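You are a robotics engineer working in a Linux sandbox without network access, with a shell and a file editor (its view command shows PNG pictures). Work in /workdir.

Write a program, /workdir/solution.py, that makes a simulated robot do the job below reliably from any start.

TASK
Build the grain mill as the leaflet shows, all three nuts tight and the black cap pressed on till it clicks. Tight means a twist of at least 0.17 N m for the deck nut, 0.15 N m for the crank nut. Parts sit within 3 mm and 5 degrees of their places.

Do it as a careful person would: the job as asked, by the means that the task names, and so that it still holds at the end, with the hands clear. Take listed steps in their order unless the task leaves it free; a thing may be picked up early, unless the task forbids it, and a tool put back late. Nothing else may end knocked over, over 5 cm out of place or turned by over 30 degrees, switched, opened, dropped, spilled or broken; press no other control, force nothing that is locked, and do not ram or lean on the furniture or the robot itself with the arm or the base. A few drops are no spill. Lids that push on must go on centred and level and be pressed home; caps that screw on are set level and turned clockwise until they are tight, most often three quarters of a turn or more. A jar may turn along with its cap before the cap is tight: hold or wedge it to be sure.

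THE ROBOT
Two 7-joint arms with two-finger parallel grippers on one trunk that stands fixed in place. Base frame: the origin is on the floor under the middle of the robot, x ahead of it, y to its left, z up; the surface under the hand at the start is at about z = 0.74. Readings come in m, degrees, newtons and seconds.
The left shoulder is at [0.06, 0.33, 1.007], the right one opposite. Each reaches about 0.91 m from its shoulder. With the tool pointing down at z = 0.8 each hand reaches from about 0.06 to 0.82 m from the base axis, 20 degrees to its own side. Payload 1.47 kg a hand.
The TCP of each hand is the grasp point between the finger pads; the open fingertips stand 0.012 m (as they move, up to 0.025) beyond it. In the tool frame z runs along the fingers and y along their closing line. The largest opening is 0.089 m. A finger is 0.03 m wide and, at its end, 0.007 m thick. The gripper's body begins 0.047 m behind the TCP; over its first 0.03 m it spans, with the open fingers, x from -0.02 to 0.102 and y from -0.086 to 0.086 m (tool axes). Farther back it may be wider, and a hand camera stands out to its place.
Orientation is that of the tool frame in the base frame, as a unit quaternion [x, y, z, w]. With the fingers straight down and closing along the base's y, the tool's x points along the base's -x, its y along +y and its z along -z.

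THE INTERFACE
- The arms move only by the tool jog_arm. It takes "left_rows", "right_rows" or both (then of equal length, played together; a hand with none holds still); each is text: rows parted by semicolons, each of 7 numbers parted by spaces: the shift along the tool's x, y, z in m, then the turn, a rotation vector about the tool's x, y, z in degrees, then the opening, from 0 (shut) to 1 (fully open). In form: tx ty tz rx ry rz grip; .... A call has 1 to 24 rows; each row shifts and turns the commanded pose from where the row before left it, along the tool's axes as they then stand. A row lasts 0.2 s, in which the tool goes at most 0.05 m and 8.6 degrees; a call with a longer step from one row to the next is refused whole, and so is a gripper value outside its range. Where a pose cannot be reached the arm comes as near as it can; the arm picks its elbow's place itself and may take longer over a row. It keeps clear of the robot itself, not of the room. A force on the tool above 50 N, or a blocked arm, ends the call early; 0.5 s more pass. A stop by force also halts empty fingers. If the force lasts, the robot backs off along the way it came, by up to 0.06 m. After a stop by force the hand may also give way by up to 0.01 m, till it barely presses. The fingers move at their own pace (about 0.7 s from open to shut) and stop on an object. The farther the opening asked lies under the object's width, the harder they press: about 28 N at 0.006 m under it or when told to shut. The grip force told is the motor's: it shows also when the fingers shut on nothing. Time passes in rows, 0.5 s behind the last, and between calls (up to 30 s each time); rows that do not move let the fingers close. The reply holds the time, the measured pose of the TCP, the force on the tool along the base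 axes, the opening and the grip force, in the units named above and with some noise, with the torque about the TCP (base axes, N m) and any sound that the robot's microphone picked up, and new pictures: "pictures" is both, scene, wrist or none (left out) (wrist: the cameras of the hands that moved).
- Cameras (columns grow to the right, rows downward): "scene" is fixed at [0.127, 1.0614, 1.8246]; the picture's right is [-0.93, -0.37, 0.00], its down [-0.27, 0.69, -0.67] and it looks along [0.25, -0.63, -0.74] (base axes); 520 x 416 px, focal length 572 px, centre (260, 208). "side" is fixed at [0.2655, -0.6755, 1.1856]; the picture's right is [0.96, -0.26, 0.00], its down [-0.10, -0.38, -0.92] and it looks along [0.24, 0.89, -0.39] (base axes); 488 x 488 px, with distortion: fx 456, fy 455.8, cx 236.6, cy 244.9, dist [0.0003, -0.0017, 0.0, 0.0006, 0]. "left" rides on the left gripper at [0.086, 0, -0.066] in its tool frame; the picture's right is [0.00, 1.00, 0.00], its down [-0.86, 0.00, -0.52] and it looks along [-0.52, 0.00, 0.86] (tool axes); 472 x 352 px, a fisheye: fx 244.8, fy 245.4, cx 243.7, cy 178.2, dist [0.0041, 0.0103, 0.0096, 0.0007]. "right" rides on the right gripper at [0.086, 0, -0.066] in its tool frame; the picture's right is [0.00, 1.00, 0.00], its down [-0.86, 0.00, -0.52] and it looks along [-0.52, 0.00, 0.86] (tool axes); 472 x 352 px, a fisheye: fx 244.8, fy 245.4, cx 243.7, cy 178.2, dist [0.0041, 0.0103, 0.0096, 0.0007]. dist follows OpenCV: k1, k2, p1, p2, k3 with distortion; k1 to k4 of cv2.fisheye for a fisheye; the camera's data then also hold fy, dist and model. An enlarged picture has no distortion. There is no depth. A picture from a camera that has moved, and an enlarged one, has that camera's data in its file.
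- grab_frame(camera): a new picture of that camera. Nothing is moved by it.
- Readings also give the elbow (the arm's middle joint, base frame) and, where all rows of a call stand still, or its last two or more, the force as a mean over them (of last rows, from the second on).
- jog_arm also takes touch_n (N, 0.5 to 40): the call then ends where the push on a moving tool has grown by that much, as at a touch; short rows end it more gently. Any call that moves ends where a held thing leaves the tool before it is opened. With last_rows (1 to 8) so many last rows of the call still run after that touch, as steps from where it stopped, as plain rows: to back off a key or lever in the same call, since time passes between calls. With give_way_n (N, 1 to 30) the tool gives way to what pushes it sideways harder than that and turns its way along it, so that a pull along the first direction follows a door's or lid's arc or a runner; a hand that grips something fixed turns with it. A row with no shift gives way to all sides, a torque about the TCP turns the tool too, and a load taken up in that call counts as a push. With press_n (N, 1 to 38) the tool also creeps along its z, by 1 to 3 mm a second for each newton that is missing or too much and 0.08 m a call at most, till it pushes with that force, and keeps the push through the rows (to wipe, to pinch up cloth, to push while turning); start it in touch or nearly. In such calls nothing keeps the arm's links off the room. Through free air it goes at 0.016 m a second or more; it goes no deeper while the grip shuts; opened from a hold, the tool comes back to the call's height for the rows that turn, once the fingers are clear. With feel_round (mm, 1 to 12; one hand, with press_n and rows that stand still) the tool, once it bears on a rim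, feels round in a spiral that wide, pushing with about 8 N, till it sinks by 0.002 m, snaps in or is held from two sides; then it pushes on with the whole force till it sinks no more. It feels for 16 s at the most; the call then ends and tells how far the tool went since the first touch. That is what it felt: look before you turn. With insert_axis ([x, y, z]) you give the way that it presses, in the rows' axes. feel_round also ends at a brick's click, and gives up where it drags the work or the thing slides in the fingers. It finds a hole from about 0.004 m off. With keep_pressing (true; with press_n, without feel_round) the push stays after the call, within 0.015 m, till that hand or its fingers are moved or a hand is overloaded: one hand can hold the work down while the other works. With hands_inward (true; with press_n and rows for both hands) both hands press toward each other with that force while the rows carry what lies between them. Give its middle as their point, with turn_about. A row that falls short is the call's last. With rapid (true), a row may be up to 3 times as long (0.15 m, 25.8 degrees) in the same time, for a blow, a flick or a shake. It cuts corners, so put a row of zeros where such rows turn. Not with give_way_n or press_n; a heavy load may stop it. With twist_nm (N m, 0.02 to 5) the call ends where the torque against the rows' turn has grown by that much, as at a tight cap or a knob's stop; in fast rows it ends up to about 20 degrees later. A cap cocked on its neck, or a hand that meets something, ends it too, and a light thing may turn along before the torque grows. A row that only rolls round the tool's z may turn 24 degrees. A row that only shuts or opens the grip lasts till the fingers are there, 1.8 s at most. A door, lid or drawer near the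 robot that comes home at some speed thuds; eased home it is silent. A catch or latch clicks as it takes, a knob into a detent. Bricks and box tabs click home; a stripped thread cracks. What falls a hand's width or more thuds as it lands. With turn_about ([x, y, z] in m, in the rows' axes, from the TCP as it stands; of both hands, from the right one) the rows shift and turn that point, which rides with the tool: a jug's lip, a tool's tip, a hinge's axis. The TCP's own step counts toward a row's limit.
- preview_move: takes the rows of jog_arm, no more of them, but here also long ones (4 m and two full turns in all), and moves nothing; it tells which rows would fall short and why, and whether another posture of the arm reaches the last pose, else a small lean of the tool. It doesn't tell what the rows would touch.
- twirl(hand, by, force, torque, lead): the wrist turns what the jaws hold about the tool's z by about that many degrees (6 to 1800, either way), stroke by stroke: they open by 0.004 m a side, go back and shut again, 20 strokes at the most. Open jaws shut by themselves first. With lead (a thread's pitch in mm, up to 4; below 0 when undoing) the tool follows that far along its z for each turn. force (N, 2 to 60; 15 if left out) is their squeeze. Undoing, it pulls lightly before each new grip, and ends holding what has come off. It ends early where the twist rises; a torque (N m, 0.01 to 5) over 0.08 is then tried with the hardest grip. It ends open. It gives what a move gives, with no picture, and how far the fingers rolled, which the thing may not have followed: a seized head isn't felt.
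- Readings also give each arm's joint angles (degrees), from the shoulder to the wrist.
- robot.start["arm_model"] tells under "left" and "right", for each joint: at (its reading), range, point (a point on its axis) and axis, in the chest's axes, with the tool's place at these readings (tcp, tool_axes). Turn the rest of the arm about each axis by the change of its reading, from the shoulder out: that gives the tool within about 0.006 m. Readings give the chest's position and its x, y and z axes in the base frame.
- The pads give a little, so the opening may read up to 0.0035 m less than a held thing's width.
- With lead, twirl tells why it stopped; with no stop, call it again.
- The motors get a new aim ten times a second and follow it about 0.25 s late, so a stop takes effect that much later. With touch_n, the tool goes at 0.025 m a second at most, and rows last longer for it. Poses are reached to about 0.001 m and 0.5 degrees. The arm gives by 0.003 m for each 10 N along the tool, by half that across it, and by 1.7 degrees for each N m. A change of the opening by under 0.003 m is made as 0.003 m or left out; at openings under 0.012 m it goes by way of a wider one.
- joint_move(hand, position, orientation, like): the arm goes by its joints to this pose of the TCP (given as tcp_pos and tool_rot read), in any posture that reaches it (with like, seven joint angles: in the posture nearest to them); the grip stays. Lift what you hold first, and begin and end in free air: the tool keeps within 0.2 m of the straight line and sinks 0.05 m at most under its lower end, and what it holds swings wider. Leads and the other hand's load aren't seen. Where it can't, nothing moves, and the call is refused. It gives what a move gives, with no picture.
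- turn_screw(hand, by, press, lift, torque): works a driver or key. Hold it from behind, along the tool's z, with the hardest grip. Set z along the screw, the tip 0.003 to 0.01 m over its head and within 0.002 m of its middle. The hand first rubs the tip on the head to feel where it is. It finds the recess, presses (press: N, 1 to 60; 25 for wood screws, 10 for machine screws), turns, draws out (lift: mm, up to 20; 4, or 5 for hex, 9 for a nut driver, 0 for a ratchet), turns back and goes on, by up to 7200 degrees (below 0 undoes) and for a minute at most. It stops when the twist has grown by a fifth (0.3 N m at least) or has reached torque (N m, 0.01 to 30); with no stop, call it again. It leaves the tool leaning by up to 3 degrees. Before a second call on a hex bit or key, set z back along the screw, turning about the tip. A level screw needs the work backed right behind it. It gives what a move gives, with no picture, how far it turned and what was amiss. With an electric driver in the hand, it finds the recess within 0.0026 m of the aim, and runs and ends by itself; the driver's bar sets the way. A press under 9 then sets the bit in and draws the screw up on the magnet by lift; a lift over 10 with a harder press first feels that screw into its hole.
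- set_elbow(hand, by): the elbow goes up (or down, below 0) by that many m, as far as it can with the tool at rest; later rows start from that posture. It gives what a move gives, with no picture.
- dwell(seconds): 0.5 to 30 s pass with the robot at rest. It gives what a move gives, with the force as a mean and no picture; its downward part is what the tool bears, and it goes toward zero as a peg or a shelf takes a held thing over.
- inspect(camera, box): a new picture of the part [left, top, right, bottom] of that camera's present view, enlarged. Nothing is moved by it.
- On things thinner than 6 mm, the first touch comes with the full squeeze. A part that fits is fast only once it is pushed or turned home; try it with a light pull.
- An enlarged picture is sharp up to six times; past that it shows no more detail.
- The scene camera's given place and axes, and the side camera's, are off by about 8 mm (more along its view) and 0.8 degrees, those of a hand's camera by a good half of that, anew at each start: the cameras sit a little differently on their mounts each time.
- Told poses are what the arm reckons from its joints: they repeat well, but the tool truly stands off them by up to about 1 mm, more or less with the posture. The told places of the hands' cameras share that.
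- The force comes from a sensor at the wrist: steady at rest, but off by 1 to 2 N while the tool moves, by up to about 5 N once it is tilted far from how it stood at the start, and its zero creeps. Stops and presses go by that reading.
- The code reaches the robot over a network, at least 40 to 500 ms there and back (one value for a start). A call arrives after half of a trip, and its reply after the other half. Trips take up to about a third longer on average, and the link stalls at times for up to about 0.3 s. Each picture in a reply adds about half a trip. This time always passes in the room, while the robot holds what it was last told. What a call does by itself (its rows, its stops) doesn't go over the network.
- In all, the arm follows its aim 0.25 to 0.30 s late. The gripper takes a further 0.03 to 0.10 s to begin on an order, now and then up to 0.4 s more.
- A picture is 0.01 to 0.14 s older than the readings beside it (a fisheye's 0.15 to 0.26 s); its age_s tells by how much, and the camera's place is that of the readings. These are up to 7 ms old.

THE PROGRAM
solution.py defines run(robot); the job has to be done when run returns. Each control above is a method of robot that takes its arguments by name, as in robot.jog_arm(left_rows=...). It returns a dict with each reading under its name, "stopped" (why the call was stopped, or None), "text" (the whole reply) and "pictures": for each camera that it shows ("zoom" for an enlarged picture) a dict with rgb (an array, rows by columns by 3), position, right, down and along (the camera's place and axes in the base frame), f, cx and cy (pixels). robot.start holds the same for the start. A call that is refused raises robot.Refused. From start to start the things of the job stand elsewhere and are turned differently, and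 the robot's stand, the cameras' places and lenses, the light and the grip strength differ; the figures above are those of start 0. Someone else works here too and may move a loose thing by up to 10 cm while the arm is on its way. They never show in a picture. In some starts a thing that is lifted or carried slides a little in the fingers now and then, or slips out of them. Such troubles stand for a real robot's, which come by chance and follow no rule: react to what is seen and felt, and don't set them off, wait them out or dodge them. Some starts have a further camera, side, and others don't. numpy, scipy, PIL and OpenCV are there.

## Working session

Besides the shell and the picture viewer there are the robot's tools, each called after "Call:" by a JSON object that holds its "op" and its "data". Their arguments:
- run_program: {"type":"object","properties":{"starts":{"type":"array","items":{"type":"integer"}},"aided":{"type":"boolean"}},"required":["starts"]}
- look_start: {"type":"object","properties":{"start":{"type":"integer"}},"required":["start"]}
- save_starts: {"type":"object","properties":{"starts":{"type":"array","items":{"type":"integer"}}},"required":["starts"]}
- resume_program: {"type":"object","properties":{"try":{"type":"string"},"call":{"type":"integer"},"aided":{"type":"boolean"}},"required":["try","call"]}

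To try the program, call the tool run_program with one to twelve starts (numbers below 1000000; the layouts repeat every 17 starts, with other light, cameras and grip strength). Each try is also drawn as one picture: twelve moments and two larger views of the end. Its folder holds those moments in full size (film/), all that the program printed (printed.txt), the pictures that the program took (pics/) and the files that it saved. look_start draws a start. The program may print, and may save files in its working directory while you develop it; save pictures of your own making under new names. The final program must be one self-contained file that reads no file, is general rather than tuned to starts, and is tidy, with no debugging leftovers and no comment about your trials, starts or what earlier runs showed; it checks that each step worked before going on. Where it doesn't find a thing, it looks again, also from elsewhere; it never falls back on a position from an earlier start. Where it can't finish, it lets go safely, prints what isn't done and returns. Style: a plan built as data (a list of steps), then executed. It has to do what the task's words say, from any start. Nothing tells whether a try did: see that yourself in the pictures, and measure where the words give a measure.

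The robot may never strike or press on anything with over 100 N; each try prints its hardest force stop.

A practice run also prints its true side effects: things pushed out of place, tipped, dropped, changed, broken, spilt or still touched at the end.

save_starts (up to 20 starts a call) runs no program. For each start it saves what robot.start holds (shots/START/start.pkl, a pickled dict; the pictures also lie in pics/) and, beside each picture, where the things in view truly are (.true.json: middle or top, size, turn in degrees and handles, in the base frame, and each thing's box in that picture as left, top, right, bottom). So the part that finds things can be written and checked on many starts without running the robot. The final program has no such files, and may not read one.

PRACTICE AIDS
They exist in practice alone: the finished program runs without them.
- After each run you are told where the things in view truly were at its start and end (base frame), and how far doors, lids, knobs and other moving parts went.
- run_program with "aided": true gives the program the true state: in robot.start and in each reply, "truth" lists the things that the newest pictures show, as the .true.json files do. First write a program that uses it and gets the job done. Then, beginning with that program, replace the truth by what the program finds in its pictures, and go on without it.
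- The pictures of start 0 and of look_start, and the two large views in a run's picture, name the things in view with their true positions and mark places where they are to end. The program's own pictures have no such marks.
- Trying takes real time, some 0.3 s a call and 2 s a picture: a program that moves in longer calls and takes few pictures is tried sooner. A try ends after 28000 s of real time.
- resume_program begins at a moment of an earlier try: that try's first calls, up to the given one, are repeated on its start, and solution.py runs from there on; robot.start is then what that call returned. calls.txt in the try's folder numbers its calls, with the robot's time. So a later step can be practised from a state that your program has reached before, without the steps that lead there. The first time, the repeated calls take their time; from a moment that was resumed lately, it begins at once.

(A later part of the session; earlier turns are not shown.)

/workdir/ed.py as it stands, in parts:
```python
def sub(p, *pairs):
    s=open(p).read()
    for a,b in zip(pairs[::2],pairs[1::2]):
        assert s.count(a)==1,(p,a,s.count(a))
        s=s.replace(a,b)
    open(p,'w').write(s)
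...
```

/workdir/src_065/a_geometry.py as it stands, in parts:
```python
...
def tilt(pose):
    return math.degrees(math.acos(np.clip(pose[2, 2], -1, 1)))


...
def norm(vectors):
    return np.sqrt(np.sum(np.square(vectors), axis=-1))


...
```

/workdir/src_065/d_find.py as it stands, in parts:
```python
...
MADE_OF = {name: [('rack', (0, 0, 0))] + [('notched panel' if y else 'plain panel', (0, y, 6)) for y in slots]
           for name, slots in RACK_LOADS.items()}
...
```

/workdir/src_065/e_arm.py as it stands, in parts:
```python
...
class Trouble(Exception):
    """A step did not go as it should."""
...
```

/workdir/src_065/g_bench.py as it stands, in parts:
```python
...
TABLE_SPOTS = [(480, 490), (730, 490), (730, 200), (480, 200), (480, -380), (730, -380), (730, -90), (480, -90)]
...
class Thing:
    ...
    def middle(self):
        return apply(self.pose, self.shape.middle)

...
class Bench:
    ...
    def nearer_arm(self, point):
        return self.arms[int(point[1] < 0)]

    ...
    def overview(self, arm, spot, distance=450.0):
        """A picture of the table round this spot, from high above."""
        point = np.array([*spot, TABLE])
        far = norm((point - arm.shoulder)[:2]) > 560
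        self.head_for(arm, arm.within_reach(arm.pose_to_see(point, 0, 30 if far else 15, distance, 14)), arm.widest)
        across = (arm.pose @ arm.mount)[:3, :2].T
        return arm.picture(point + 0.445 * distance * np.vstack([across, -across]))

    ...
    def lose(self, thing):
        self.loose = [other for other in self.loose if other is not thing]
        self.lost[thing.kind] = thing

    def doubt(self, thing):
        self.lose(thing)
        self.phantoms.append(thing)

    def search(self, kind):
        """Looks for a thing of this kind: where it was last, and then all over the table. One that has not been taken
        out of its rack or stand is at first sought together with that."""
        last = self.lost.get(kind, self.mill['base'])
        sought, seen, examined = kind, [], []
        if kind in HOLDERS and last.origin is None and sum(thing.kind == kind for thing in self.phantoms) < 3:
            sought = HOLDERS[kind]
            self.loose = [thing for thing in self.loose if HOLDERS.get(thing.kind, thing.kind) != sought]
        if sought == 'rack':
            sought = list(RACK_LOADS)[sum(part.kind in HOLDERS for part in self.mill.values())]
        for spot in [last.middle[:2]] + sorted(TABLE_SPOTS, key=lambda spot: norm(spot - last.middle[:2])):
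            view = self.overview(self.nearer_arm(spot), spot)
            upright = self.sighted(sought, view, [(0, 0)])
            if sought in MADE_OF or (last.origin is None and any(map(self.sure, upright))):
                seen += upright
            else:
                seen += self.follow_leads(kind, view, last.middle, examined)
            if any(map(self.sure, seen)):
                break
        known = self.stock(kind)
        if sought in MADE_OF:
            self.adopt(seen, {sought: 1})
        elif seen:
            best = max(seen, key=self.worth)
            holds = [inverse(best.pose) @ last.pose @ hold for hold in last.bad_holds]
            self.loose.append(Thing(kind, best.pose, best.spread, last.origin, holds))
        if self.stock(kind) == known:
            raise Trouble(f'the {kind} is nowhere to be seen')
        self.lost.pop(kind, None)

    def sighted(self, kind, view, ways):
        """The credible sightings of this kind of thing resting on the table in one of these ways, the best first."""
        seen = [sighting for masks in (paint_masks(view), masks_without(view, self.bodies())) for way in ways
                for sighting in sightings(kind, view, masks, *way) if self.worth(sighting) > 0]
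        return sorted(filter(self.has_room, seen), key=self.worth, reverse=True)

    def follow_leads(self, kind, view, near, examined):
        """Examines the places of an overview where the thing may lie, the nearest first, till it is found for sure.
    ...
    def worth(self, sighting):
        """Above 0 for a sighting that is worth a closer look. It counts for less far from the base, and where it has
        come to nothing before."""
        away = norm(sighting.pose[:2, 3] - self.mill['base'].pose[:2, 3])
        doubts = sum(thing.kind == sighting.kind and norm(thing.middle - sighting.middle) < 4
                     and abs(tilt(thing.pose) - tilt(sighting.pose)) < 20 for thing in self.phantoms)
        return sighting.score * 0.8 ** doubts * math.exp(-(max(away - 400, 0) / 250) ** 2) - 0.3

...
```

```bash
cd /workdir && cat src/h_work.py
```

```text
# ----------------------------------------------------------------------------
# Fetching a part and putting it in its place
# ----------------------------------------------------------------------------

# How far each part of the mill may stand off where it was thought: shifts, then turns, about its origin.
PLAY = {
    'base': (1, 1, 0.4, 0.05, 0.05, 0.3),
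    'deck': (1, 1, 0.4, 0.1, 0.1, 0.4),
    'spindle': (0.4, 0.4, 0.3, 2, 2, 6),
    'ring burr': (0.8, 0.8, 0.3, 0.5, 0.5, 0.01),
    'crank': (1.5, 1.5, 0.4, 1, 1, 6),
}
SOME_PLAY = (0.8, 0.8, 0.3, 0.5, 0.5, 1)

SEATED = 2.5
FINGER_ROOM = 30.0
SWINGS = (-4, 4, -8, 8)
TAB_EDGE = np.array([0, 7.8, 3.9])      # a lower edge of the bridge's tabs

# What is tried in turn on a part that stays on a rim: shifts along x and y, a share of its wiggle, and of its push.
SIDE_STEPS = [(0.38 * math.sqrt(k + 2) * math.cos(2.4 * k), 0.38 * math.sqrt(k + 2) * math.sin(2.4 * k),
               min(k / 6, 1) * math.sin(1.7 * k), 1 + k // 12) for k in range(36)]


@dataclass
class Choice:
    """Which hand takes a part, how, and which way round the part goes in."""
    arm: Arm
    grip: Grip
    hold: np.ndarray            # the tool's pose in the part's frame
    seat: int                   # which of the seats offered
    slide: float
    cost: float


class NotSeen(Trouble):
    def __init__(self, name):
        super().__init__(f'the {name} is not where it should be')
        self.name = name


class Fitter(Bench):
    landmark = 'base'           # the part that shows best where the mill stands

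    # Looking closely

    def look(self, arm, thing, priors, reach, guesses=(), heights=(0,)):
        """Fits the thing to a new picture, near its pose or one of the guesses. A second prior counts where it gives
        a clearly better fit. Returns None if the thing is not there."""
        points = apply(thing.pose, thing.shape.sparse)
        view = arm.picture(np.vstack([points + UP * min(heights), points + UP * max(heights)]))
        if thing is arm.held:
            bodies, axes, least = self.bodies(), arm.pose[:3, [0, 2]], 0.41
        else:
            bodies, axes, least = self.bodies(but=thing) + arm.load(view.tool), np.eye(3)[:, :2], 0.35
        fits = [find_near(thing.shape, [thing.pose, *guesses], view, prior, bodies, reach, axes, heights)
                for prior in priors]
        fit = max(fits, key=lambda fit: fit.support * (1 if fit is fits[0] else 0.9))
        return fit.pose if fit.support > least else None

    def locate(self, arm, thing, reach, any_heading=False):
        """Measures a loose thing anew. If it is gone, it counts as lost."""
        period = 360 if 45 < tilt(thing.pose) < 135 else LOOKS[thing.kind][1]
        turns = range(6, 90, 6) if any_heading and period == 90 else (-3, 3, -8, 8) if period else ()
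        spreads = [thing.spread, PROPPED] if thing.origin is not None and thing.shape.radius > LARGE else [thing.spread]
        pose = self.look(arm, thing, [belief(spread, levelled(thing.pose)) for spread in spreads], reach,
                         [turned(thing.pose, thing.middle, turn * UP) for turn in turns])
        if pose is None:
            self.doubt(thing)
            raise Trouble(f'the {thing.kind} is no longer where it was')
        thing.pose = pose

    def measure_hold(self, arm, swings=()):
        """Measures how the held part sits in the hand. It may have slid down, or swung about the pads. Returns
        whether it was found."""
        arm.rest()
        part, pads = arm.held, apply(arm.pose, (0, 0, finger_reach(arm.width) - 6))
        part.pose = arm.pose @ arm.in_hand
        around = apply(part.pose, part.shape.sparse) - pads
        slides = -np.arange(0, np.clip(around[norm(around[:, :2]) < 25, 2].max(initial=0) + 10, 6, 45), 1.5)
        pose = self.look(arm, part, [belief((1.0, 0.5, 1.0, 1, 2, 1), arm.pose, pads - part.pose[:3, 3])], 1.8,
                         [turned(part.pose, pads, swing * arm.pose[:3, 1]) for swing in swings], slides)
        if pose is not None:
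            part.pose, arm.in_hand = pose, inverse(arm.pose) @ pose
        return pose is not None

    def confirm_hold(self, arm):
        if not self.measure_hold(arm) and not self.measure_hold(arm, SWINGS):
            raise Trouble(f'the {arm.held.kind} is not in the hand as it should be')

    def measure_part(self, arm, name, heights=(0,)):
        """Measures a part of the mill; the landmark takes all the others along."""
        part, guesses = self.mill[name], []
        if name == 'spindle':
            guesses = [part.pose @ spin(z=turn) for turn in (-6, 6, -12, 12)]
        if name == 'crank':                 # it droops when it is let go
            guesses = [turned(part.pose, part.pose[:3, 3], turn * UP) @ spin(y=droop)
                       for turn in range(-12, 13, 4) for droop in ((0,) if 'crank nut' in self.mill else (0, 6))]
        reach = 4 if len(heights) == 1 else 2.5
        pose = self.look(arm, part, [belief(PLAY.get(name, SOME_PLAY))], reach, guesses, heights)
        if pose is None:
            raise NotSeen(name)
        if name == self.landmark:
            self.shift_mill(name, pose)
        part.pose = pose

    def viewpoints(self, arm, near, names):
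        """Yields poses, well apart, from which the camera sees the landmark and these parts; near ones first."""
        things, bodies = [self.mill[name] for name in (self.landmark, *names)], self.bodies()
        points = [apply(thing.pose, thing.shape.sparse[::len(thing.shape.sparse) // 100 + 1]) for thing in things]
        tools = [moved(near, apply(spin(z=bearing_of(near)), offset))
                 for offset in itertools.product((0, -40, -80, -120), (0, -70, 70), (0, 40, 80))]
        tools += [arm.pose_to_see(things[-1].middle, arm.azimuth(things[-1].pose) + turn, 20, 240, 15)
                  for turn in (-70, 0, 70)]
        tools = [tool for tool in tools
                 if np.isfinite(arm.strain(tool)) and self.gap(arm, tool, arm.widest, 6) >= 3] or [near]

        def seen(tool, some):
            eye = (tool @ arm.mount)[:3, 3]
            return np.sum(arm.would_see(tool, some) & ~hidden(some, eye, bodies) & (norm(some - eye) < 400))

        counts = np.array([[seen(tool, some) for some in points] for tool in tools])
        away = np.array([norm(change_between(near, tool) * (1, 1, 1, 8, 8, 8)) for tool in tools])
        worth = np.minimum(counts / (counts.max(0) + 1), 0.6).sum(1) - np.minimum(away / 500, 0.5)
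        while True:
            best = tools[np.argmax(worth)]
            yield best
            worth -= [norm(tool[:3, 3] - best[:3, 3]) < 60 for tool in tools]

    def view_mill(self, arm, near, *names, heights=(0,)):
        """Goes to where the landmark and these parts show, and measures them; from elsewhere if one is not seen."""
        for spare, tool in zip((2, 1, 0), self.viewpoints(arm, arm.within_reach(near), names)):
            self.travel(arm, tool, arm.widest)
            self.shift_mill('base', standing(self.mill['base'].pose))
            try:
                for name in dict.fromkeys((self.landmark, *names)):
                    self.measure_part(arm, name, heights if name in names else (0,))
                return
            except NotSeen as not_seen:
                if not spare:
                    raise
                if not_seen.name == 'base':
                    self.find_base(arm)

    def find_base(self, arm):
        """Seeks the base from high above, in case it was moved."""
        view = self.overview(arm, self.mill['base'].middle[:2])
        seen = [sighting for sighting in sightings('base', view, paint_masks(view)) if sighting.score > 0.3]
        if seen:
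            pose = standing(max(seen, key=lambda sighting: sighting.score).pose)
            turn = heading(self.mill['base'].pose) - heading(pose)
            self.shift_mill('base', pose @ spin(z=turn - wrap(turn, 90)))

    def shift_mill(self, name, pose):
        change = pose @ inverse(self.mill[name].pose)
        for part in self.mill.values():
            part.pose = squared(change @ part.pose)

    # Choosing a way

    def seat(self, step, turn):
        return self.mill[step.guide].pose @ frame(step.place, (0, 0, turn))

    def clear_height(self, shape, pose, others, gap=5.0):
        """How far above this pose the shape is clear of the others, from there on up."""
        return next((height + 2 for height in range(150, -1, -2)
                     if clearance((shape, raised(pose, height)), others, gap + 1) < gap), 0)

    def can_take(self, thing, grip, hold):
        others, pose = self.obstacles(but=thing) + [TABLE_BODY], above_table(*thing.body)
        opening = min(grip.width + grip.spare, FULL_OPENING)
        return all(clearance(body, others, 5) > (0.3 if height == 0 else 3)
                   and clearance(body, [(thing.shape, pose)], 3) > 0.5
                   for height in (0, 10, 25, 50, 80) for body in hand_bodies(drawn_out(pose @ hold, height), opening))

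    def lowest_release(self, thing, tool, grip, hover):
        """How far above this pose the hand has to stop, to come down and open without touching the mill."""
        others = self.obstacles(but=thing) + [TABLE_BODY]

        def free(height):
            return all(clearance(body, others, 3) > 0.8 for opening in (grip.width, min(grip.width + 6, FULL_OPENING))
                       for body in hand_bodies(raised(tool, height), opening))

        blocked = next((height for height in range(5 * (hover // 5 + 3), -1, -5) if not free(height)), None)
        return 0 if blocked is None else next((blocked + up for up in range(1, 6) if free(blocked + up)), np.inf)

    def choose(self, thing, seats, slide=0.0, grips=None):
        """The hand and grip that suit both where the part lies and one of the seats, or None."""
        seats = np.array(seats)
        hover = self.clear_height(thing.shape, seats[0], self.mill_bodies())
        options = []
        for arm, grip in itertools.product(self.arms, grips or thing.grips):
            holds = grip.holds[workable(thing.pose @ grip.holds, 62)]
            takes, puts = thing.pose @ holds, seats[:, None] @ holds
            costs = np.maximum(arm.strain(takes), arm.strain(raised(takes, 40))) + grip.cost \
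                + np.arccos(np.minimum(-takes[:, 2, 2], 1)) + 2 * np.abs(takes[:, 2, 1]) \
                + np.maximum(arm.strain(puts), arm.strain(raised(puts, hover))) \
                + np.maximum(-arm.outward * thing.pose[1, 3] - 50, 0) / 200 \
                + (np.abs(arm.posture(takes)[1][6]) + np.abs(arm.posture(puts)[1][6])) / 600
            costs[np.minimum(self.forearm_gap(arm, takes), self.forearm_gap(arm, puts)) < 0] = np.inf
            costs[(lowest_of_hand(puts, grip.width) < TABLE - slide) | ~workable(puts, 77)] = np.inf
            for bad in thing.bad_holds:
                same_line = np.abs(holds[:, :3, 1] @ bad[:3, 1]) > 0.9
                costs += 2 * (same_line & (norm(holds[:, :3, 3] - bad[:3, 3]) < 25))
            options += [(costs[t, b], arm, grip, holds[b], t) for t, b in np.argwhere(np.isfinite(costs))]
        best, known = None, {}
        for cost, arm, grip, hold, t in sorted(options, key=lambda option: option[0]):
            if best and cost >= best.cost:
                break
            take, put = ('take', *np.round(hold, 2).flat), ('put', *np.round(seats[t] @ hold, 2).flat)
            if take not in known:
                known[take] = self.can_take(thing, grip, hold)
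            if known[take] and put not in known:
                known[put] = self.lowest_release(thing, seats[t] @ hold, grip, hover)
            if known[take] and known[put] <= slide and not (best and best.cost <= cost + known[put] / 25):
                best = Choice(arm, grip, hold, t, known[put], cost + known[put] / 25)
        return best

    def turns(self, step):
        return step.turns

    def seats(self, step):
        return [self.seat(step, turn) for turn in step.turns]

    def ahead(self, step):
        """The bench as it will be when this step is due."""
        later = copy.copy(self)
        later.loose, later.mill = list(self.loose), dict(self.mill)
        for earlier in itertools.takewhile(lambda earlier: earlier.name != step.name, STEPS):
            if earlier.name not in later.mill:
                later.loose = [thing for thing in later.loose if thing not in later.stock(earlier.kind)[:1]]
                later.mill[earlier.name] = Thing(earlier.kind, later.seat(earlier, later.turns(earlier)[0]))
        return later

    # Fetching

    def fetch(self, thing, seats, slide=0.0, grips=None):
        """Takes the thing up in a way that suits one of the seats. Returns the choice."""
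        def chosen():
            choice = self.choose(thing, seats, slide, grips)
            if not choice:
                raise Trouble(f'no hand can take the {thing.kind} as it stands')
            return choice

        choice = chosen()
        arm = choice.arm
        take = thing.pose @ choice.hold
        tips = apply(take, [(s * PAD_HALF_WIDTH, 0, finger_reach(choice.grip.width)) for s in (-1, 1)])
        rise = max((apply(thing.pose, thing.shape.corners) @ way_out(take)).max() - (tips @ way_out(take)).min(), 0) + 8
        lookouts = [arm.within_reach(raised(drawn_out(take, rise), up) @ shift(z=-back))
                    for up, back in ((15, 50), (40, 20), (65, 0), (90, 0), (120, 0))]
        self.take_turn(arm)
        self.head_for(arm, max(lookouts, key=lambda tool: self.gap(arm, tool, FULL_OPENING, 6)), FULL_OPENING)
        self.locate(arm, thing, 8, any_heading=True)
        if thing.kind in ('spindle', 'cone burr') and not grips:
            choice = chosen()
        self.grasp(thing, choice, rise)
        return choice

    def bare_spots(self, thing):
        """Yields spots of the table that have room for the thing, the handiest first."""
        angles = 2 * np.pi * samples(16)
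        ring = max(thing.shape.radius + 12, 45) * np.stack([np.cos(angles), np.sin(angles), 0 * angles], 1)
        for middle in (0, 250, -250):
            view = self.overview(self.nearer_arm((470, middle)), (470, middle))
            bare = masks_without(view, [thing.body])['table']
            for spot in sorted(itertools.product(range(340, 641, 25), range(middle - 150, middle + 151, 25)),
                               key=lambda spot: math.hypot(spot[0] - 460, spot[1] / 2)):
                outline = view.project(ring + (*spot, TABLE))
                if view.shows(outline).all() and bare[patch_of(view, outline) > 0].mean() > 0.98:
                    yield spot

    def can_move(self, thing):
        return bool(self.choose(thing, [thing.pose], 150))

    def carry(self, thing, seats, drop=0.0, grips=None):
        """Takes the thing to one of these poses on the table, if a hand can, and lets it go there or up to so far
        above. Returns whether it did."""
        seats = [seat for seat in seats if clearance((thing.shape, seat), self.obstacles(but=thing)) > 8]
< truncated lines 282-324 >
...kind, pose), later.seats(step), step.slide)

        def move_to(spot):
            places = [frame((*spot, TABLE), (0, 0, turn)) for turn in EIGHTFOLD]
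            if thing.fallen and thing.kind != 'spindle':
                return self.stand_up(thing, places, handy)
            return self.carry(thing, [place @ rest for place in places if handy(place @ rest)])

        return any(map(move_to, itertools.islice(spots, 30)))

    def lay_out(self, thing):
        """Takes the thing by any hold to a bare spot, and lets it go there in a known way of resting, or else as near
        to upright as the hand allows. Returns whether it did."""
        grips = GRIPS[thing.kind] + PINCHES[thing.kind]
        if not self.choose(thing, [thing.pose], 150, grips):
            return False
        rests = [(0, 0)] * (thing.kind != 'spindle') + FALLS.get(thing.kind, [])
        spots = list(itertools.islice(self.bare_spots(thing), 0, 10, 5))
        places = [frame((*spot, TABLE), (0, 0, turn)) for spot in spots for turn in EIGHTFOLD]
        for way in rests + list(itertools.product(range(30, 180, 20), FOURFOLD)):
            if self.carry(thing, [place @ resting(thing.shape, *way) for place in places], 8, grips):
                if way not in rests:
                    self.lose(thing)
                return True
        return False

    def make_room(self, thing):
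        """Moves the nearest part that may keep the fingers from the thing. Returns whether one was moved."""
        gaps = {other: clearance(thing.body, [other.body], FINGER_ROOM)
                for other in self.loose if other is not thing and other.kind not in HOLDERS}
        return any(self.relay(other, [thing]) for other in sorted(gaps, key=gaps.get) if gaps[other] < FINGER_ROOM)

    def tip_back(self, hopper):
        """Pushes on the top of a fallen hopper's rim with the shut fingers, till it drops back onto its foot. Returns
        whether it did."""
        if hopper.kind != 'hopper' or abs(tilt(hopper.pose) - HOPPER_TIPPED) > 8 or hopper.middle[2] > TABLE + 45:
            return False
        axis, push = hopper.pose[:3, 2], Grip(0, 66, at=(32, 0), broad=True)
        lying = frame((*hopper.middle[:2], TABLE), (0, 0, math.degrees(math.atan2(axis[1], axis[0]))))
        starts = [lying @ push.tool(bearing, lean) for lean in (0, 15, 30) for bearing in CROSSWISE + ENDWISE]
        way, nearer = -67 * lying[:3, 0], self.nearer_arm(hopper.middle)
        for start, arm in itertools.product(starts, (nearer, self.other(nearer))):
            tools = [raised(start, 30), start, moved(start, way / 2), moved(start, way)]
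            if arm.strain(tools).max() < 2 and all(clearance(body, self.obstacles(but=hopper)) > 5
                                                   for tool in tools for body in hand_bodies(tool, 0)):
                self.head_for(arm, tools[0], 0)
                arm.move(*tools[1:], step=6, touch_n=6)
                arm.move(raised(arm.aim, 40))
                self.lose(hopper)
                return True
        return False

    def supply(self, step):
        """A part that a hand can take to the step's place. One is sought, stood up and moved till that is so."""
        for _ in range(8):
            if self.clock > self.due:
                break
            if step.kind in self.lost or not self.stock(step.kind):
                self.search(step.kind)
            things = self.stock(step.kind)
            for thing in things:
                if (step.kind == 'spindle' or not thing.fallen) and self.choose(thing, self.seats(step), step.slide):
                    return thing
            thing = things[0]
            last_resorts = (self.lay_out, self.make_room) if thing.askew else (self.make_room, self.lay_out)
            if not any(remedy(thing) for remedy in (self.tip_back, self.relay, *last_resorts)):
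                self.lose(thing)
                raise Trouble(f'no hand can get at the {thing.kind}')
        raise Trouble(f'the {step.kind} cannot be brought within reach')

    def bring_forward(self):
        """Moves the parts that the growing mill would shut in."""
        while self.lost:
            self.search(next(iter(self.lost)))
        for step in STEPS:
            later = self.ahead(step)
            for thing in later.stock(step.kind)[:1]:
                if not later.can_move(thing):
                    self.relay(thing)

    def set_down(self, arm, seat):
        """Puts the held thing on the table, or back into its rack or stand."""
        thing = arm.held

        def above():
            return raised(seat, self.clear_height(thing.shape, seat, self.bodies()) + 15) @ inverse(arm.in_hand)

        self.travel(arm, arm.within_reach(above()))
        self.measure_hold(arm, SWINGS)
        arm.settle(above())
        if thing.kind in HOLDERS and tilt(seat) < 45:
            self.work_in(arm, seat, 0)
        else:
            arm.move(raised(seat, -6) @ inverse(arm.in_hand), step=3, touch_n=6)
        thing.pose = seat
        self.release(arm)
        if 20 < tilt(seat) and tilt(arm.pose) < 135:     # room for it to topple
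            arm.jaws(arm.opening + 14)
        self.loose.append(thing)
        self.back_off(arm)

    def grasp(self, thing, choice, rise):
        arm, grip = choice.arm, choice.grip
        thing.bad_holds.append(choice.hold)         # till it has worked
        self.take_turn(arm)
        self.travel(arm, drawn_out(thing.pose @ choice.hold, rise), min(grip.width + grip.spare, FULL_OPENING))
        self.locate(arm, thing, 4)
        take = thing.pose @ choice.hold
        arm.settle(drawn_out(take, rise))
        blocked = arm.move(drawn_out(arm.aim, -rise), step=10, touch_n=5) and arm.pose[2, 3] > take[2, 3] + 2
        if not blocked:
            arm.jaws(max(grip.width - 10, 0))
        if blocked or abs(arm.width + 1.5 - grip.width) > 4:
            if thing.origin is not None:            # it may lie otherwise than it seemed
                self.clear_hands()
                self.doubt(thing)
            raise Trouble(f'the fingers {"met something on their way to" if blocked else "missed"} the {thing.kind}')
        self.loose.remove(thing)
        thing.bad_holds.pop()
        thing.origin = thing.pose
        arm.held, arm.in_hand, arm.held_width = thing, inverse(arm.pose) @ thing.pose, arm.width
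        lift = max(self.clear_height(thing.shape, thing.pose, self.bodies()) + 15, 30)
        arm.move(drawn_out(arm.aim, 30), step=8)
        if lift > 30:
            self.travel(arm, arm.within_reach(raised(arm.aim, lift - 30)))
        if not isinstance(grip, Pinch):
            self.confirm_hold(arm)

    # Placing

    def stages(self, step, choice):
        """The seats that the part is to be in line with on its way down, each with the height where that ends."""
        seat, end = self.seats(step)[choice.seat], choice.slide + step.short
        if not step.through:
            return [(seat, end)]
        name, height = step.through
        return [(seat, height), (frame((*self.mill[name].pose[:2, 3], seat[2, 3]), (0, 0, heading(seat))), end)]

    def line_up(self, step, choice):
        """Brings the held part straight above its place, and down to just over its guide."""
        arm = choice.arm

        def above(gap, extra):
            seat = self.seats(step)[choice.seat]
            height = self.clear_height(arm.held.shape, seat, self.mill_bodies(), gap)
            return seat @ shift(z=height + extra) @ inverse(arm.in_hand)

        self.view_mill(arm, above(5, 15), step.guide, *step.through[:1])
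        self.travel(arm, arm.within_reach(above(5, 10)))
        self.confirm_hold(arm)
        if not arm.move(above(5, 0), above(1.3, 3), step=8, touch_n=5):
            arm.settle(above(1.3, 3))

    def offset_from(self, arm, seat):
        """Where the held part is, in the frame of its place."""
        return (inverse(seat) @ arm.pose @ arm.in_hand)[:3, 3]

    def lower(self, arm, seat, height, push, first=()):
        """Lowers the held part along the seat's axis to this height, or till it touches. Returns whether it did."""
        start = first[-1] if first else arm.aim
        way = height - (inverse(seat) @ (start if first else arm.pose) @ arm.in_hand)[2, 3]
        return arm.move(*first, moved(start, seat[:3, 2] * way), step=min(0.6 * push, 3), touch_n=push) is not None

    def hook_in(self, arm, seat, mouth, push):
        """Rolls the bridge so that an edge of each tab dips into its notch, takes that to the side and levels it."""
        def tool(along, aside, height, roll):
            rolled = turned(frame(), TAB_EDGE, (-roll, 0, 0))
            return seat @ moved(rolled, (along, aside, mouth + height)) @ inverse(arm.in_hand)

        for along in (0, 0.8, -0.8, 1.6, -1.6):
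            arm.move(raised(arm.aim, 3), tool(along, -1.5, 9, 10), step=6)
            arm.move(tool(along, -1.5, -2.2, 10), step=1.8, touch_n=push)
            along, _, height = self.offset_from(arm, seat)
            if height < mouth + 2.5:
                way = (1.5, -1.8, 10), (1.5, -1.8, 0), (1.5, -4, 0), (0.3, -7, 0)
                arm.move(*(tool(along, *pose) for pose in way), step=1.5, touch_n=25)
                return
            self.measure_hold(arm, SWINGS)

    def work_in(self, arm, seat, height, push=Step.push, wiggle=Step.wiggle):
        """Lowers the held part to this height. At each stop the hand first gives way to the guide. Where the part
        stays on a rim, the hand looks whether it has slid, and tries again a little to each side in turn.
        Returns whether it went in."""
        rim, last, centre, tries, first, harder = np.inf, np.inf, seat, None, (), 1
        for _ in range(3 * len(SIDE_STEPS)):
            touched = self.lower(arm, seat, height or -6, harder * push, first)
            before, last, first = last, self.offset_from(arm, seat)[2], ()
            if last < height + SEATED:
                return True
            if touched and last < before - 1:
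                continue
            if abs(last - rim) > 2.5:
                tries = None
            if tries is None or len(tries) % 6 == 0:
                self.measure_hold(arm, SWINGS)
                x, y, rim = self.offset_from(arm, seat)
                if rim < height + SEATED:
                    return True
                if tries is None:
                    centre, tries = seat @ shift(x / 2, y / 2), list(SIDE_STEPS)
            if not tries:
                break
            x, y, turn, harder = tries.pop(0)
            aside = centre @ frame((x, y, rim + 2.5), (0, 0, turn * wiggle)) @ inverse(arm.in_hand)
            first = moved(arm.aim, 2.5 * seat[:3, 2]), aside, aside
        return False

    def insert(self, step, choice):
        arm = choice.arm
        self.line_up(step, choice)
        for count, (seat, height) in enumerate(self.stages(step, choice)):
            if count:
                arm.settle(seat @ shift(z=self.offset_from(arm, seat)[2]) @ inverse(arm.in_hand))
            if step.hook:
                self.hook_in(arm, seat, step.hook, step.push)
            if not self.work_in(arm, seat, height, step.push, step.wiggle):
                raise Trouble(f'the {step.name} does not go in')
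        if step.nudge:
            arm.move(moved(arm.aim, step.nudge * self.mill[step.guide].pose[:3, 0]), step=1, touch_n=4)

    def release(self, arm):
        arm.held = arm.dropped = None
        arm.jaws(arm.held_width + 7)

    def back_off(self, arm):
        """Takes the hand, with what it holds, clear of all else: upward, or backward if it points sideways."""
        beside_mill = clearance(hand_bodies(arm.pose, arm.opening)[0], self.mill_bodies()) < 10
        way = -arm.pose[:3, 2] if beside_mill and tilt(arm.pose) < 124 else way_out(arm.pose)
        length = next((s for s in range(10, 200, 5) if self.gap(arm, moved(arm.aim, s * way), arm.opening) > 8), 100)
        arm.move(arm.within_reach(moved(arm.aim, length * way)), step=15)

    def check(self, step, short):
        """Looks whether the part sits in its place, or so far above it. One that is gone or stuck is fetched anew."""
        part, level = self.mill[step.name], self.seat(step, 0)[2, 3]
        arm = min(self.arms, key=lambda arm: norm(arm.pose[:3, 3] - part.middle))
        part.pose = raised(part.pose, level - part.pose[2, 3])
        self.take_turn(arm)
        try:
            self.view_mill(arm, raised(arm.pose, 20), step.name, heights=np.arange(0, step.slide + 12, 2.0))
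        except NotSeen as not_seen:
            if not_seen.name == step.name:
                self.lose(self.mill.pop(step.name))
            raise
        if part.pose[2, 3] - self.seat(step, 0)[2, 3] > short + SEATED:
            if not step.finish:
                self.loose.append(self.mill.pop(step.name))
            raise Trouble(f'the {step.name} is not all the way down')

    def place(self, step):
        """Fetches the step's part and puts it in its place."""
        step = replace(step, turns=self.turns(step))
        thing = self.supply(step)
        choice = self.fetch(thing, self.seats(step), step.slide)
        arm = choice.arm
        try:
            self.insert(step, choice)
        except Dropped:
            if norm(self.offset_from(arm, self.seat(step, 0))[:2]) > 4:
                raise
        self.release(arm)
        thing.pose, self.mill[step.name] = self.seats(step)[0], thing
        self.back_off(arm)

    def fit(self, step):
        """Does a step of the leaflet, or what is left of it."""
        if step.name not in self.mill:
            self.place(step)
        self.check(step, step.short)
        if step.finish:
            getattr(self, step.finish)(step)
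            self.check(step, 0 if step.twist else step.short)       # a click tells more than a picture
        if step.name == 'deck':
            self.landmark = step.name

    # After a trouble

    def write_off(self, arm):
        """Notes that the part has fallen. If the hand had hardly lifted it, it is first taken to be where it was."""
        thing = arm.dropped
        thing.pose = arm.pose @ arm.in_hand
        if norm((thing.pose - thing.origin)[:2, 3]) < 10 and (thing.pose - thing.origin)[2, 3] < 45:
            thing.pose = thing.origin
            self.loose.append(thing)
        else:
            self.lose(thing)
        self.release(arm)

    def clear_hands(self):
        """Leaves both hands empty, open and clear of everything."""
        for arm in self.arms:
            arm.aim = arm.pose
            if arm.dropped:
                self.write_off(arm)
            elif arm.held:
                self.back_off(arm)
                self.set_down(arm, arm.held.origin)
            elif arm.opening < max(arm.width - 2, 15):
                arm.jaws(arm.width + 8)
            if self.gap(arm, arm.pose, arm.opening, 12) < 8:
                self.back_off(arm)
```

```bash
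cd /workdir && sed -n 278,328p src/h_work.py; cat t_106.py; cat src/j_run.py; grep -n "PINCHES" -A22 src/f_plan.py | head -90
```

```text
    def carry(self, thing, seats, drop=0.0, grips=None):
        """Takes the thing to one of these poses on the table, if a hand can, and lets it go there or up to so far
        above. Returns whether it did."""
        seats = [seat for seat in seats if clearance((thing.shape, seat), self.obstacles(but=thing)) > 8]

        def cost(pose):
            thing.pose = pose
            choice = seats and self.choose(thing, seats, drop, grips)
            return choice.cost if choice else np.inf

        least, thing.pose = min(((cost(pose), pose) for pose in thing.alike), key=lambda entry: entry[0])
        if least == np.inf:
            return False
        choice = self.fetch(thing, seats, drop, grips)
        self.set_down(choice.arm, raised(seats[choice.seat], choice.slide))
        thing.pose, thing.spread = seats[choice.seat], STANDING
        return True

    def stand_up(self, thing, places, handy):
        """Stands the fallen thing up on one of these places where it is handy, or else lays it there so that it can
        be. Returns whether it did either."""
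        way = thing.righting
        lying, let_go, upright = way.lying(thing.shape), way.let_go(thing.shape), resting(thing.shape, 0, way.side)
        goals = [place @ let_go for place in places if handy(place @ upright)]
        if self.carry(thing, goals, way.drop):
            thing.pose = thing.pose @ inverse(let_go) @ upright
            if tilt(let_go) > 45:
                self.lose(thing)
            return True
        lairs = [place @ lying for place in places
                 if goals and self.choose(Thing(thing.kind, place @ lying), goals, way.drop)]
        return self.carry(thing, lairs, way.drop)

    def relay(self, thing, away_from=()):
        """Moves the thing to a bare spot from which a hand can take it to its place when its step is due. One that
        has fallen is stood up, but for the spindle, which cannot stand. Returns whether it was moved."""
        step = next((step for step in STEPS if step.kind == thing.kind and step.name not in self.mill), None)
        if not step or not self.can_move(thing):
            return False
        later = self.ahead(step)
        rest = resting(thing.shape, *FALLS['spindle'][0]) if thing.kind == 'spindle' else frame()
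        spots = (spot for spot in self.bare_spots(thing)
                 if all(norm(spot - other.middle[:2]) > thing.shape.radius + other.shape.radius + 2 * FINGER_ROOM
                        for other in away_from))

        def handy(pose):
            return later.choose(Thing(thing.kind, pose), later.seats(step), step.slide)

        def move_to(spot):
            places = [frame((*spot, TABLE), (0, 0, turn)) for turn in EIGHTFOLD]
            if thing.fallen and thing.kind != 'spindle':
import glob, pickle, sys
exec(''.join(open(f).read() for f in sorted(glob.glob('src/[a-j]_*.py'))))
def load(run):
    d = pickle.load(open(f'runs/{run}/state_-1.pkl', 'rb')); b = Builder.__new__(Builder); b.arms = []
    for v in d['arms']:
        a = Arm.__new__(Arm); vars(a).update(v); a.held_width = a.dropped = None; b.arms.append(a)
    b.loose = [Thing(*t) for t in d['loose'] if t[0] not in ('plain panel', 'ring burr')]; b.mill = {n: Thing(*t) for n, t in d['mill'].items()}; b.lost = {}; b.phantoms = []
    b.walls = [(Shape([Box(*zip(lo, hi))], pitch=12), p) for lo, hi, p in d['walls']]
    return b
if __name__ == '__main__':
    b = load('064_start21'); print([(s.low.round(), s.high.round(), p[:3, 3].round()) for s, p in b.walls])
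    t = Thing('plain panel', frame((718, 43, TABLE), (0, 0, 88)) @ resting(SHAPES['plain panel'], 90, 90)); b.loose.append(t)
    print(np.ptp(apply(t.pose, t.shape.corners), axis=0))
    for g in t.grips + PINCHES[t.kind]:
        H = g.holds[workable(t.pose @ g.holds, 62)]; op = min(g.width + g.spare, FULL_OPENING); rows = []
        for h in H:
            tool = t.pose @ h
            cl = lambda obs: min(clearance(body, obs, 9) for height in (0, 25, 80) for body in hand_bodies(drawn_out(tool, height), op))
            rows.append((round(bearing_of(tool)), round(180 - tilt(tool)), tool[:3, 3].round().tolist(), *[round(cl(o), 1) for o in (b.walls, b.mill_bodies(), [x.body for x in b.loose if x is not t], [TABLE_BODY], [t.body])], [round(float(a.strain(tool)), 1) for a in b.arms]))
        rows.sort(key=lambda r: -min(r[3:6])); print(type(g).__name__, g.width, len(H))
        for r in [r for r in rows if r[6] > .3 and r[7] > .5][:3]: print('   ', r)


# ----------------------------------------------------------------------------
# The whole job
# ----------------------------------------------------------------------------

TRIES = 10
PATIENCE = 1000.0       # seconds for all tries at one task


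@dataclass(frozen=True)
class Task:
    name: str
    action: Callable
    steps: tuple = ()


def steps_named(name):
    return tuple(step for step in STEPS if step.name == name)


PLAN = [
    Task('find the parts', Builder.survey),
    Task('move the parts that the mill would shut in', Builder.bring_forward),
    *(Task(f'fit the {step.name}', Builder.fit, (step,)) for step in STEPS),
    Task('point the crank as on the leaflet', Builder.point_crank, steps_named('crank nut')),
    Task('point the hopper as on the leaflet', Builder.point_hopper, steps_named('hopper')),
]
WITHDRAW = Task('take the hands clear', Builder.withdraw)


def carry_out(builder, task):
    """Does the task, starting afresh with empty hands after each trouble. Returns whether it is done."""
    builder.due = builder.clock + PATIENCE
    for _ in range(TRIES):
        try:
            builder.clear_hands()
            task.action(builder, *task.steps)
            return True
        except (Trouble, ValueError) as trouble:        # the latter: a fit that had nothing to go on
            print(f'{task.name}: {trouble}')
        if builder.clock > builder.due:
            break
    return False


def run(robot):
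    builder = Builder(robot)
    undone = list(itertools.dropwhile(lambda task: carry_out(builder, task), PLAN))
    if not carry_out(builder, WITHDRAW):
        undone.append(WITHDRAW)
    print('Not done: ' + '; '.join(task.name for task in undone) if undone else 'The mill is built.')
142:PANEL_PINCHES = [Pinch(7.8, 'y', [(0, 0, 14), (0, 0, 60), (30, 0, 12), (30, 0, 37), (30, 0, 62)], ENDWISE),
143-                 Pinch(73.8, 'z', [(26, 0, 36.9)], ENDWISE), Pinch(85.6, 'x', [(0, 0, z) for z in (12, 37, 62)])]
144-
145:PINCHES = {
146:    'plain panel': PANEL_PINCHES,
147:    'notched panel': PANEL_PINCHES,
148-    'drawer': [Pinch(7.7, 'y', [(x, -37.15, z) for x in (-24, 0, 24) for z in (44, 60)]),
149-               Pinch(4.8, 'x', [(x, y, 18) for x in (-33.6, 33.6) for y in (-10, 25)]),
150-               Pinch(4.7, 'y', [(0, 54.35, 18)]), Pinch(72, 'x', [(0, y, 15) for y in (-15, 10, 40)])],
151-    'bridge': [Pinch(22, 'y', [(0, 0, 8), (30, 0, 6)], ENDWISE), Pinch(11.5, 'z', [(32, 0, 5.75)], ENDWISE)],
152-    'spindle': [Pinch(7.8, axis, [(0, 0, z) for z in (2, 42, 65, 90, 105)]) for axis in 'xy'],
153-    'gap ring': [Pinch(21, 'y', [(0, 0, 3.5)], HALF_ROUND), Pinch(7, 'z', [(0, 0, 3.5)])],
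154-    'cone burr': [Pinch(32.5, 'y', [(0, 0, 8)], HALF_ROUND), Pinch(21, 'z', [(0, 0, 10.5)])],
155-    'deck': [Pinch(12, 'z', [(42, 0, 6), (42, 42, 6)], FOURFOLD)],
156-    'ring burr': [Pinch(58, 'y', [(0, 0, 22.5)], HALF_ROUND), Pinch(47.8, 'y', [(0, 0, 7)], HALF_ROUND),
157-                  Pinch(27, 'z', [(15, 0, 13.5)], FOURFOLD)],
158-    'deck nut': [Pinch(22.4, 'y', [(0, 0, 6)], HALF_ROUND), Pinch(12, 'z', [(0, 0, 6)])],
159-    'hopper': [Pinch(6.6, 'y', [(0, 43.7, 43)], ROUND), Pinch(40, 'y', [(0, 0, 4)], HALF_ROUND)],
160-    'sleeve': [Pinch(17.9, 'y', [(0, 0, 12), (0, 0, 38)], HALF_ROUND), Pinch(50, 'z', [(0, 0, 25)])],
161-    'crank': [Pinch(11.7, 'y', [(36, 0, 5.8)]), Pinch(8, 'z', [(36, 0, 5.8)]),
162-              *(Pinch(6.9, axis, [(72.3, 0, 36)]) for axis in 'xy')],
163-    'crank nut': [Pinch(25.4, 'y', [(0, 0, 5.5)], HALF_ROUND), Pinch(11, 'z', [(0, 0, 5.5)])],
164-    'crank grip': [Pinch(25, 'y', [(0, 0, 15)], HALF_ROUND), Pinch(30, 'z', [(0, 0, 15)])],
165-    'cap': [Pinch(16, 'y', [(0, 0, 5.5)], HALF_ROUND), Pinch(14, 'z', [(0, 0, 7)])],
166-}
167-
168-
169-@dataclass(frozen=True)
```

```bash
cd /workdir && ls runs 2>/dev/null | tail; ls -d */ | head -40; cat ed.py
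```

```text
065_start102
065_start103
065_start104
065_start105
065_start106
065_start107
065_start108
065_start109
065_start110
065_start111
__pycache__/
pics/
runs/
shots/
src/
src_041/
src_042/
src_048/
src_053/
src_055/
src_056/
src_058/
src_065/
start0/
v/
def sub(p, *pairs):
    s=open(p).read()
    for a,b in zip(pairs[::2],pairs[1::2]):
        assert s.count(a)==1,(p,a,s.count(a))
        s=s.replace(a,b)
    open(p,'w').write(s)
def between(p, a, b, new):
    s=open(p).read(); i=s.index(a); j=s.index(b,i) if b else len(s)
    open(p,'w').write(s[:i]+new+s[j:])
```

```bash
cd /workdir && export OMP_NUM_THREADS=1 OPENBLAS_NUM_THREADS=1 && python - <<'E'
from ed import *
sub('src/g_bench.py',
'''        """Looks for a thing of this kind: where it was last, and then all over the table. One that has not been taken
        out of its rack or stand is at first sought together with that."""
        last = self.lost.get(kind, self.mill['base'])
        sought, seen, examined = kind, [], []
''','''        """Looks for a thing of this kind: where it was last, and then all over the table. One that has not been taken
        up is at first sought upright, and together with its rack or stand."""
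        last = self.lost.get(kind, self.mill['base'])
        sought, rounds, seen, examined = kind, [], [], []
''',
'''        for spot in [last.middle[:2]] + sorted(TABLE_SPOTS, key=lambda spot: norm(spot - last.middle[:2])):
            view = self.overview(self.nearer_arm(spot), spot)
            upright = self.sighted(sought, view, [(0, 0)])
            if sought in MADE_OF or (last.origin is None and any(map(self.sure, upright))):
                seen += upright
            else:
                seen += self.follow_leads(kind, view, last.middle, examined)
            if any(map(self.sure, seen)):
''','''        spots = [last.middle[:2]] + sorted(TABLE_SPOTS, key=lambda spot: norm(spot - last.middle[:2]))
        views, views_again = itertools.tee(self.overview(self.nearer_arm(spot), spot) for spot in spots)
        if sought in MADE_OF or last.origin is None:
            rounds.append(self.sighted(sought, view, [(0, 0)]) for view in views)
        if sought not in MADE_OF:
            rounds.append(self.follow_leads(kind, view, last.middle, examined) for view in views_again)
        for found in itertools.chain(*rounds):
            seen += found
            if any(map(self.sure, seen)):
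''',
'''        away = norm(sighting.pose[:2, 3] - self.mill['base'].pose[:2, 3])
        doubts = sum(thing.kind == sighting.kind and norm(thing.middle - sighting.middle) < 4
                     and abs(tilt(thing.pose) - tilt(sighting.pose)) < 20 for thing in self.phantoms)
''','''        def repeats(phantom):
            reach, lean = (15, 180) if phantom.askew and phantom.origin is None else (4, 20)
            return norm(phantom.middle - sighting.middle) < reach and abs(tilt(phantom.pose) - tilt(sighting.pose)) < lean

        away = norm(sighting.pose[:2, 3] - self.mill['base'].pose[:2, 3])
        doubts = sum(repeats(phantom) for phantom in self.phantoms if phantom.kind == sighting.kind)
''')
sub('src/h_work.py','''                self.lose(thing)
                raise Trouble(f'no hand can get at the {thing.kind}')''','''                self.doubt(thing)
                raise Trouble(f'no hand can get at the {thing.kind}')''')
E
awk 'length>120' src/*.py; time python t_106.py; sed -n 1,141p src/f_plan.py
```

```text
            return norm(phantom.middle - sighting.middle) < reach and abs(tilt(phantom.pose) - tilt(sighting.pose)) < lean
[(array([  0., 644.,   0.]), array([ 60., 748., 290.]), array([710.,   0., 740.])), (array([  0., -52.,   0.]), array([ 60., 233., 290.]), array([782.,   0., 740.])), (array([   0., -633.,    0.]), array([  60., -478.,  290.]), array([768.,   0., 740.])), (array([   0., -200.,    0.]), array([  60., -124.,  290.]), array([781.,   0., 740.])), (array([   0., -208.,    0.]), array([ 60., 165., 290.]), array([780.,   0., 740.]))]
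[88.12343765 76.74243995  7.8       ]
Righting 85.6 1
    (88, 25, [718.0, 51.0, 760.0], np.float64(-0.8), np.float64(-4.3), np.float64(-2.2), np.float64(2.7), np.float64(1.7), [0.1, inf])
Grip 85.6 12
    (88, 40, [719.0, 60.0, 762.0], np.float64(-1.7), np.float64(-1.8), 9, np.float64(2.1), np.float64(1.7), [inf, 0.4])
    (-92, 30, [718.0, 54.0, 761.0], np.float64(-1.6), np.float64(-2.0), 9, np.float64(2.2), np.float64(1.7), [0.0, inf])
    (-92, 40, [718.0, 56.0, 762.0], np.float64(-3.7), np.float64(-0.6), 9, np.float64(2.1), np.float64(1.7), [0.0, inf])
Pinch 7.8 0
Pinch 73.8 108
    (178, 15, [737.0, 42.0, 760.0], np.float64(5.0), np.float64(5.7), 9, np.float64(2.8), np.float64(6.1), [inf, inf])
    (-2, 0, [703.0, 44.0, 758.0], np.float64(1.7), np.float64(5.0), 9, np.float64(4.1), np.float64(6.1), [0.4, inf])
    (178, 0, [681.0, 44.0, 758.0], 9, np.float64(1.5), 9, np.float64(4.1), np.float64(6.1), [0.6, inf])
Pinch 85.6 162
    (88, 0, [719.0, 79.0, 754.0], np.float64(-0.9), np.float64(-0.2), 9, np.float64(1.3), np.float64(1.7), [0.5, inf])
    (-92, 0, [719.0, 79.0, 754.0], np.float64(-0.9), np.float64(-0.2), 9, np.float64(1.3), np.float64(1.7), [0.5, inf])
    (88, 0, [718.0, 32.0, 754.0], np.float64(0.6), np.float64(-1.5), 9, np.float64(1.3), np.float64(1.7), [inf, inf])


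# ----------------------------------------------------------------------------
# The plan
# ----------------------------------------------------------------------------

ALL_ROUND = tuple(range(0, 360, 15))
ENDWISE = (0, 180)
CROSSWISE = (90, 270)
FOURFOLD = ENDWISE + CROSSWISE
EIGHTFOLD = ALL_ROUND[::3]


@dataclass(frozen=True)
class Grip:
    """A way to hold a part."""
    width: float
    low: float                  # height of the pads' lowest corner
    bearings: tuple = ALL_ROUND
    at: tuple = (0, 0)
    broad: bool = False         # the pads lie on faces, and not along a line
    spare: float = 12.0         # opening beyond the width on the way in
    leans: tuple = (0, 10, 20, 30, 40, 50)
    cost: float = 0.0
    rest: np.ndarray = field(default_factory=frame)     # the part's pose in the frame that these measures hold for

    def tool(self, bearing, lean):
        """The tool's pose in the part's frame."""
        tip = finger_reach(self.width)
        touch = (0, 0, tip - 10) if self.broad else (-14 * math.sqrt(min(lean / 40, 1)), 0, tip)
        tool = tool_pose((0, 0, 0), bearing, lean)
        x, y, _ = apply(tool, touch)
        lowest = apply(tool, (-PAD_HALF_WIDTH, 0, tip))[2]
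        return inverse(self.rest) @ moved(tool, (self.at[0] - x, self.at[1] - y, self.low - lowest))

    def holds(self):
        return np.array([self.tool(bearing, lean) for lean in self.leans for bearing in self.bearings])


@dataclass(frozen=True)
class Pinch:
    """A rough way to hold a part that lies askew or hemmed in: across one of its axes, from any side."""
    width: float
    axis: str
    spots: list
    turns: tuple = (0,)         # the turns about the part's z that give more such spots
    spare, cost = 12.0, 2.0

    def holds(self):
        across = {'x': spin(z=90), 'y': frame(), 'z': spin(x=90)}[self.axis]
        tools = np.array([spin(y=roll) @ spin(z=flip) @ shift(x=along, z=4 - finger_reach(self.width))
                          for roll in ALL_ROUND for flip in ENDWISE for along in (0, -11, 11)])
        return np.vstack([spin(z=turn) @ frame(spot) @ across @ tools for turn in self.turns for spot in self.spots])


@dataclass(frozen=True)
class Righting:
    """A way in which a part lies after a fall, and how to hold it so that leaning the hand stands it up again."""
    tipped: float               # the angle of its axis as it lies
    width: float
    spot: tuple                 # where it is gripped
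    touch: tuple                # where that spot comes on the pads: along the tool's x, and back from the tips
    take_lean: float
    put_lean: float = 60.0
    side: float = 0.0           # how it is turned about its axis
    either_end: bool = False    # its two ends are alike
    spare, cost = 12.0, 0.0

    @property
    def holds(self):
        along, back = self.touch
        return np.array([tool_pose(self.spot, -self.side, self.tipped + self.take_lean)
                         @ shift(x=-along, z=back - finger_reach(self.width))])

    @property
    def drop(self):
        """How far above the table it may be let go."""
        return 12 if self.tipped > 135 else 0

    def lying(self, shape):
        return resting(shape, self.tipped, self.side)

    def let_go(self, shape):
        """The part's pose when it is let go; it drops the rest of the way by itself."""
        return resting(shape, self.tipped + self.take_lean - self.put_lean, self.side)

    def carrying(self, shape):
        """A grip on the same spot, to move the part as it lies."""
        x, y, z = apply(self.lying(shape), self.spot)
        bearings = ALL_ROUND if self.tipped == 180 else ENDWISE
        return Grip(self.width, max(z - 7, 1), bearings, (x, y), cost=2, rest=self.lying(shape))


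RIGHTINGS = {
    'plain panel': [Righting(90, 85.6, (0, 0, 52), (13, 2), -25, 65, side=90, either_end=True)],
    'notched panel': [Righting(90, 85.6, (0, 0, 52), (13, 2), -25, 65, side=90)],
    'drawer': [Righting(90, 7.7, (0, -37.15, 52), (0, 8), -30, side=side) for side in ENDWISE]
              + [Righting(156.6, 72, (0, 5, 10), (8, 5), -30, side=270)],
    'bridge': [Righting(90, 22, (0, 0, 17), (-13, 5), 0, side=90)],
    'spindle': [Righting(92.7, 7.8, (0, 0, 82), (12, 2.5), -25)],
    'gap ring': [Righting(90, 21, (0, 0, 3.5), (-11, 5), 0, either_end=True)],
    'cone burr': [Righting(107, 32.5, (0, 0, 8), (-8, 5), -10), Righting(180, 34, (0, 0, 2), (4, 7), -25)],
    'ring burr': [Righting(73, 58, (0, 0, 22.5), (-4, 6), -13), Righting(180, 47.8, (0, 0, 7), (8, 5), -30)],
    'deck nut': [Righting(90, 22.4, (0, 0, 6), (-11, 5), 0, either_end=True)],
    'hopper': [Righting(180, 40, (0, 0, 4), (12, 2), -30)],
    'sleeve': [Righting(90, 17.9, (0, 0, 34), (8, 4), -30, either_end=True)],
    'crank': [Righting(96, 6.9, (72.3, 0, 34), (13, 2.5), -30, side=side) for side in CROSSWISE]
             + [Righting(153.5, 11.7, (32, 0, 5), (8, 4), -30, side=180)],
    'crank nut': [Righting(90, 25.4, (0, 0, 5.5), (-11, 5), 0, either_end=True)],
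    'crank grip': [Righting(90, 25, (0, 0, 18), (0, 4), -28, either_end=True)],
    'cap': [Righting(90, 16, (0, 0, 5.5), (-11, 5), 0), Righting(180, 16, (0, 0, 5), (4, 3), -20)],
}
HOPPER_TIPPED = 53.3            # on its side it is too wide to grip, so it is pushed back onto its foot
FALLS = {kind: [(way.tipped, way.side) for way in ways] for kind, ways in RIGHTINGS.items()}
FALLS['hopper'].append((HOPPER_TIPPED, 0))

PANEL_GRIPS = [Grip(7.8, 50, ENDWISE, broad=True), Grip(85.6, 58, CROSSWISE, broad=True, cost=1.5)]

GRIPS = {
    'plain panel': PANEL_GRIPS,
    'notched panel': PANEL_GRIPS,
    'drawer': [Grip(7.7, 45, ENDWISE, (0, -37.15), broad=True), Grip(73, 52, CROSSWISE, (0, -37.15), cost=2)],
    'bridge': [Grip(22, 2, ENDWISE, broad=True), Grip(22, 12.5, cost=1)],
    'spindle': [Grip(7.8, 75, FOURFOLD, broad=True, spare=20)],
    'gap ring': [Grip(21, 1)],
    'cone burr': [Grip(25.6, 11.7, FOURFOLD, spare=18, leans=(0,))],
    'deck': [Grip(39, 1, ENDWISE, (0, 40.5 * s), spare=10) for s in (-1, 1)]
            + [Grip(39, 1, CROSSWISE, (40.5 * s, 0), spare=10) for s in (-1, 1)],
    'ring burr': [Grip(58, 19)],
    'deck nut': [Grip(22.4, 2.5)],
    'hopper': [Grip(27, 32, (340, 0, 20, 160, 180, 200))],
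    'sleeve': [Grip(17.9, 34)],
    'crank': [Grip(11.7, 1.5, ENDWISE, (32, 0), broad=True), Grip(6.9, 20, at=(72.3, 0), broad=True, cost=1)],
    'crank nut': [Grip(25.4, 2.5)],
    'crank grip': [Grip(25, 8)],
    'cap': [Grip(16, 2)],
}

HALF_ROUND, ROUND = ALL_ROUND[:12:2], ALL_ROUND[::2]
real	0m2.270s
user	0m2.197s
sys	0m0.068s
```

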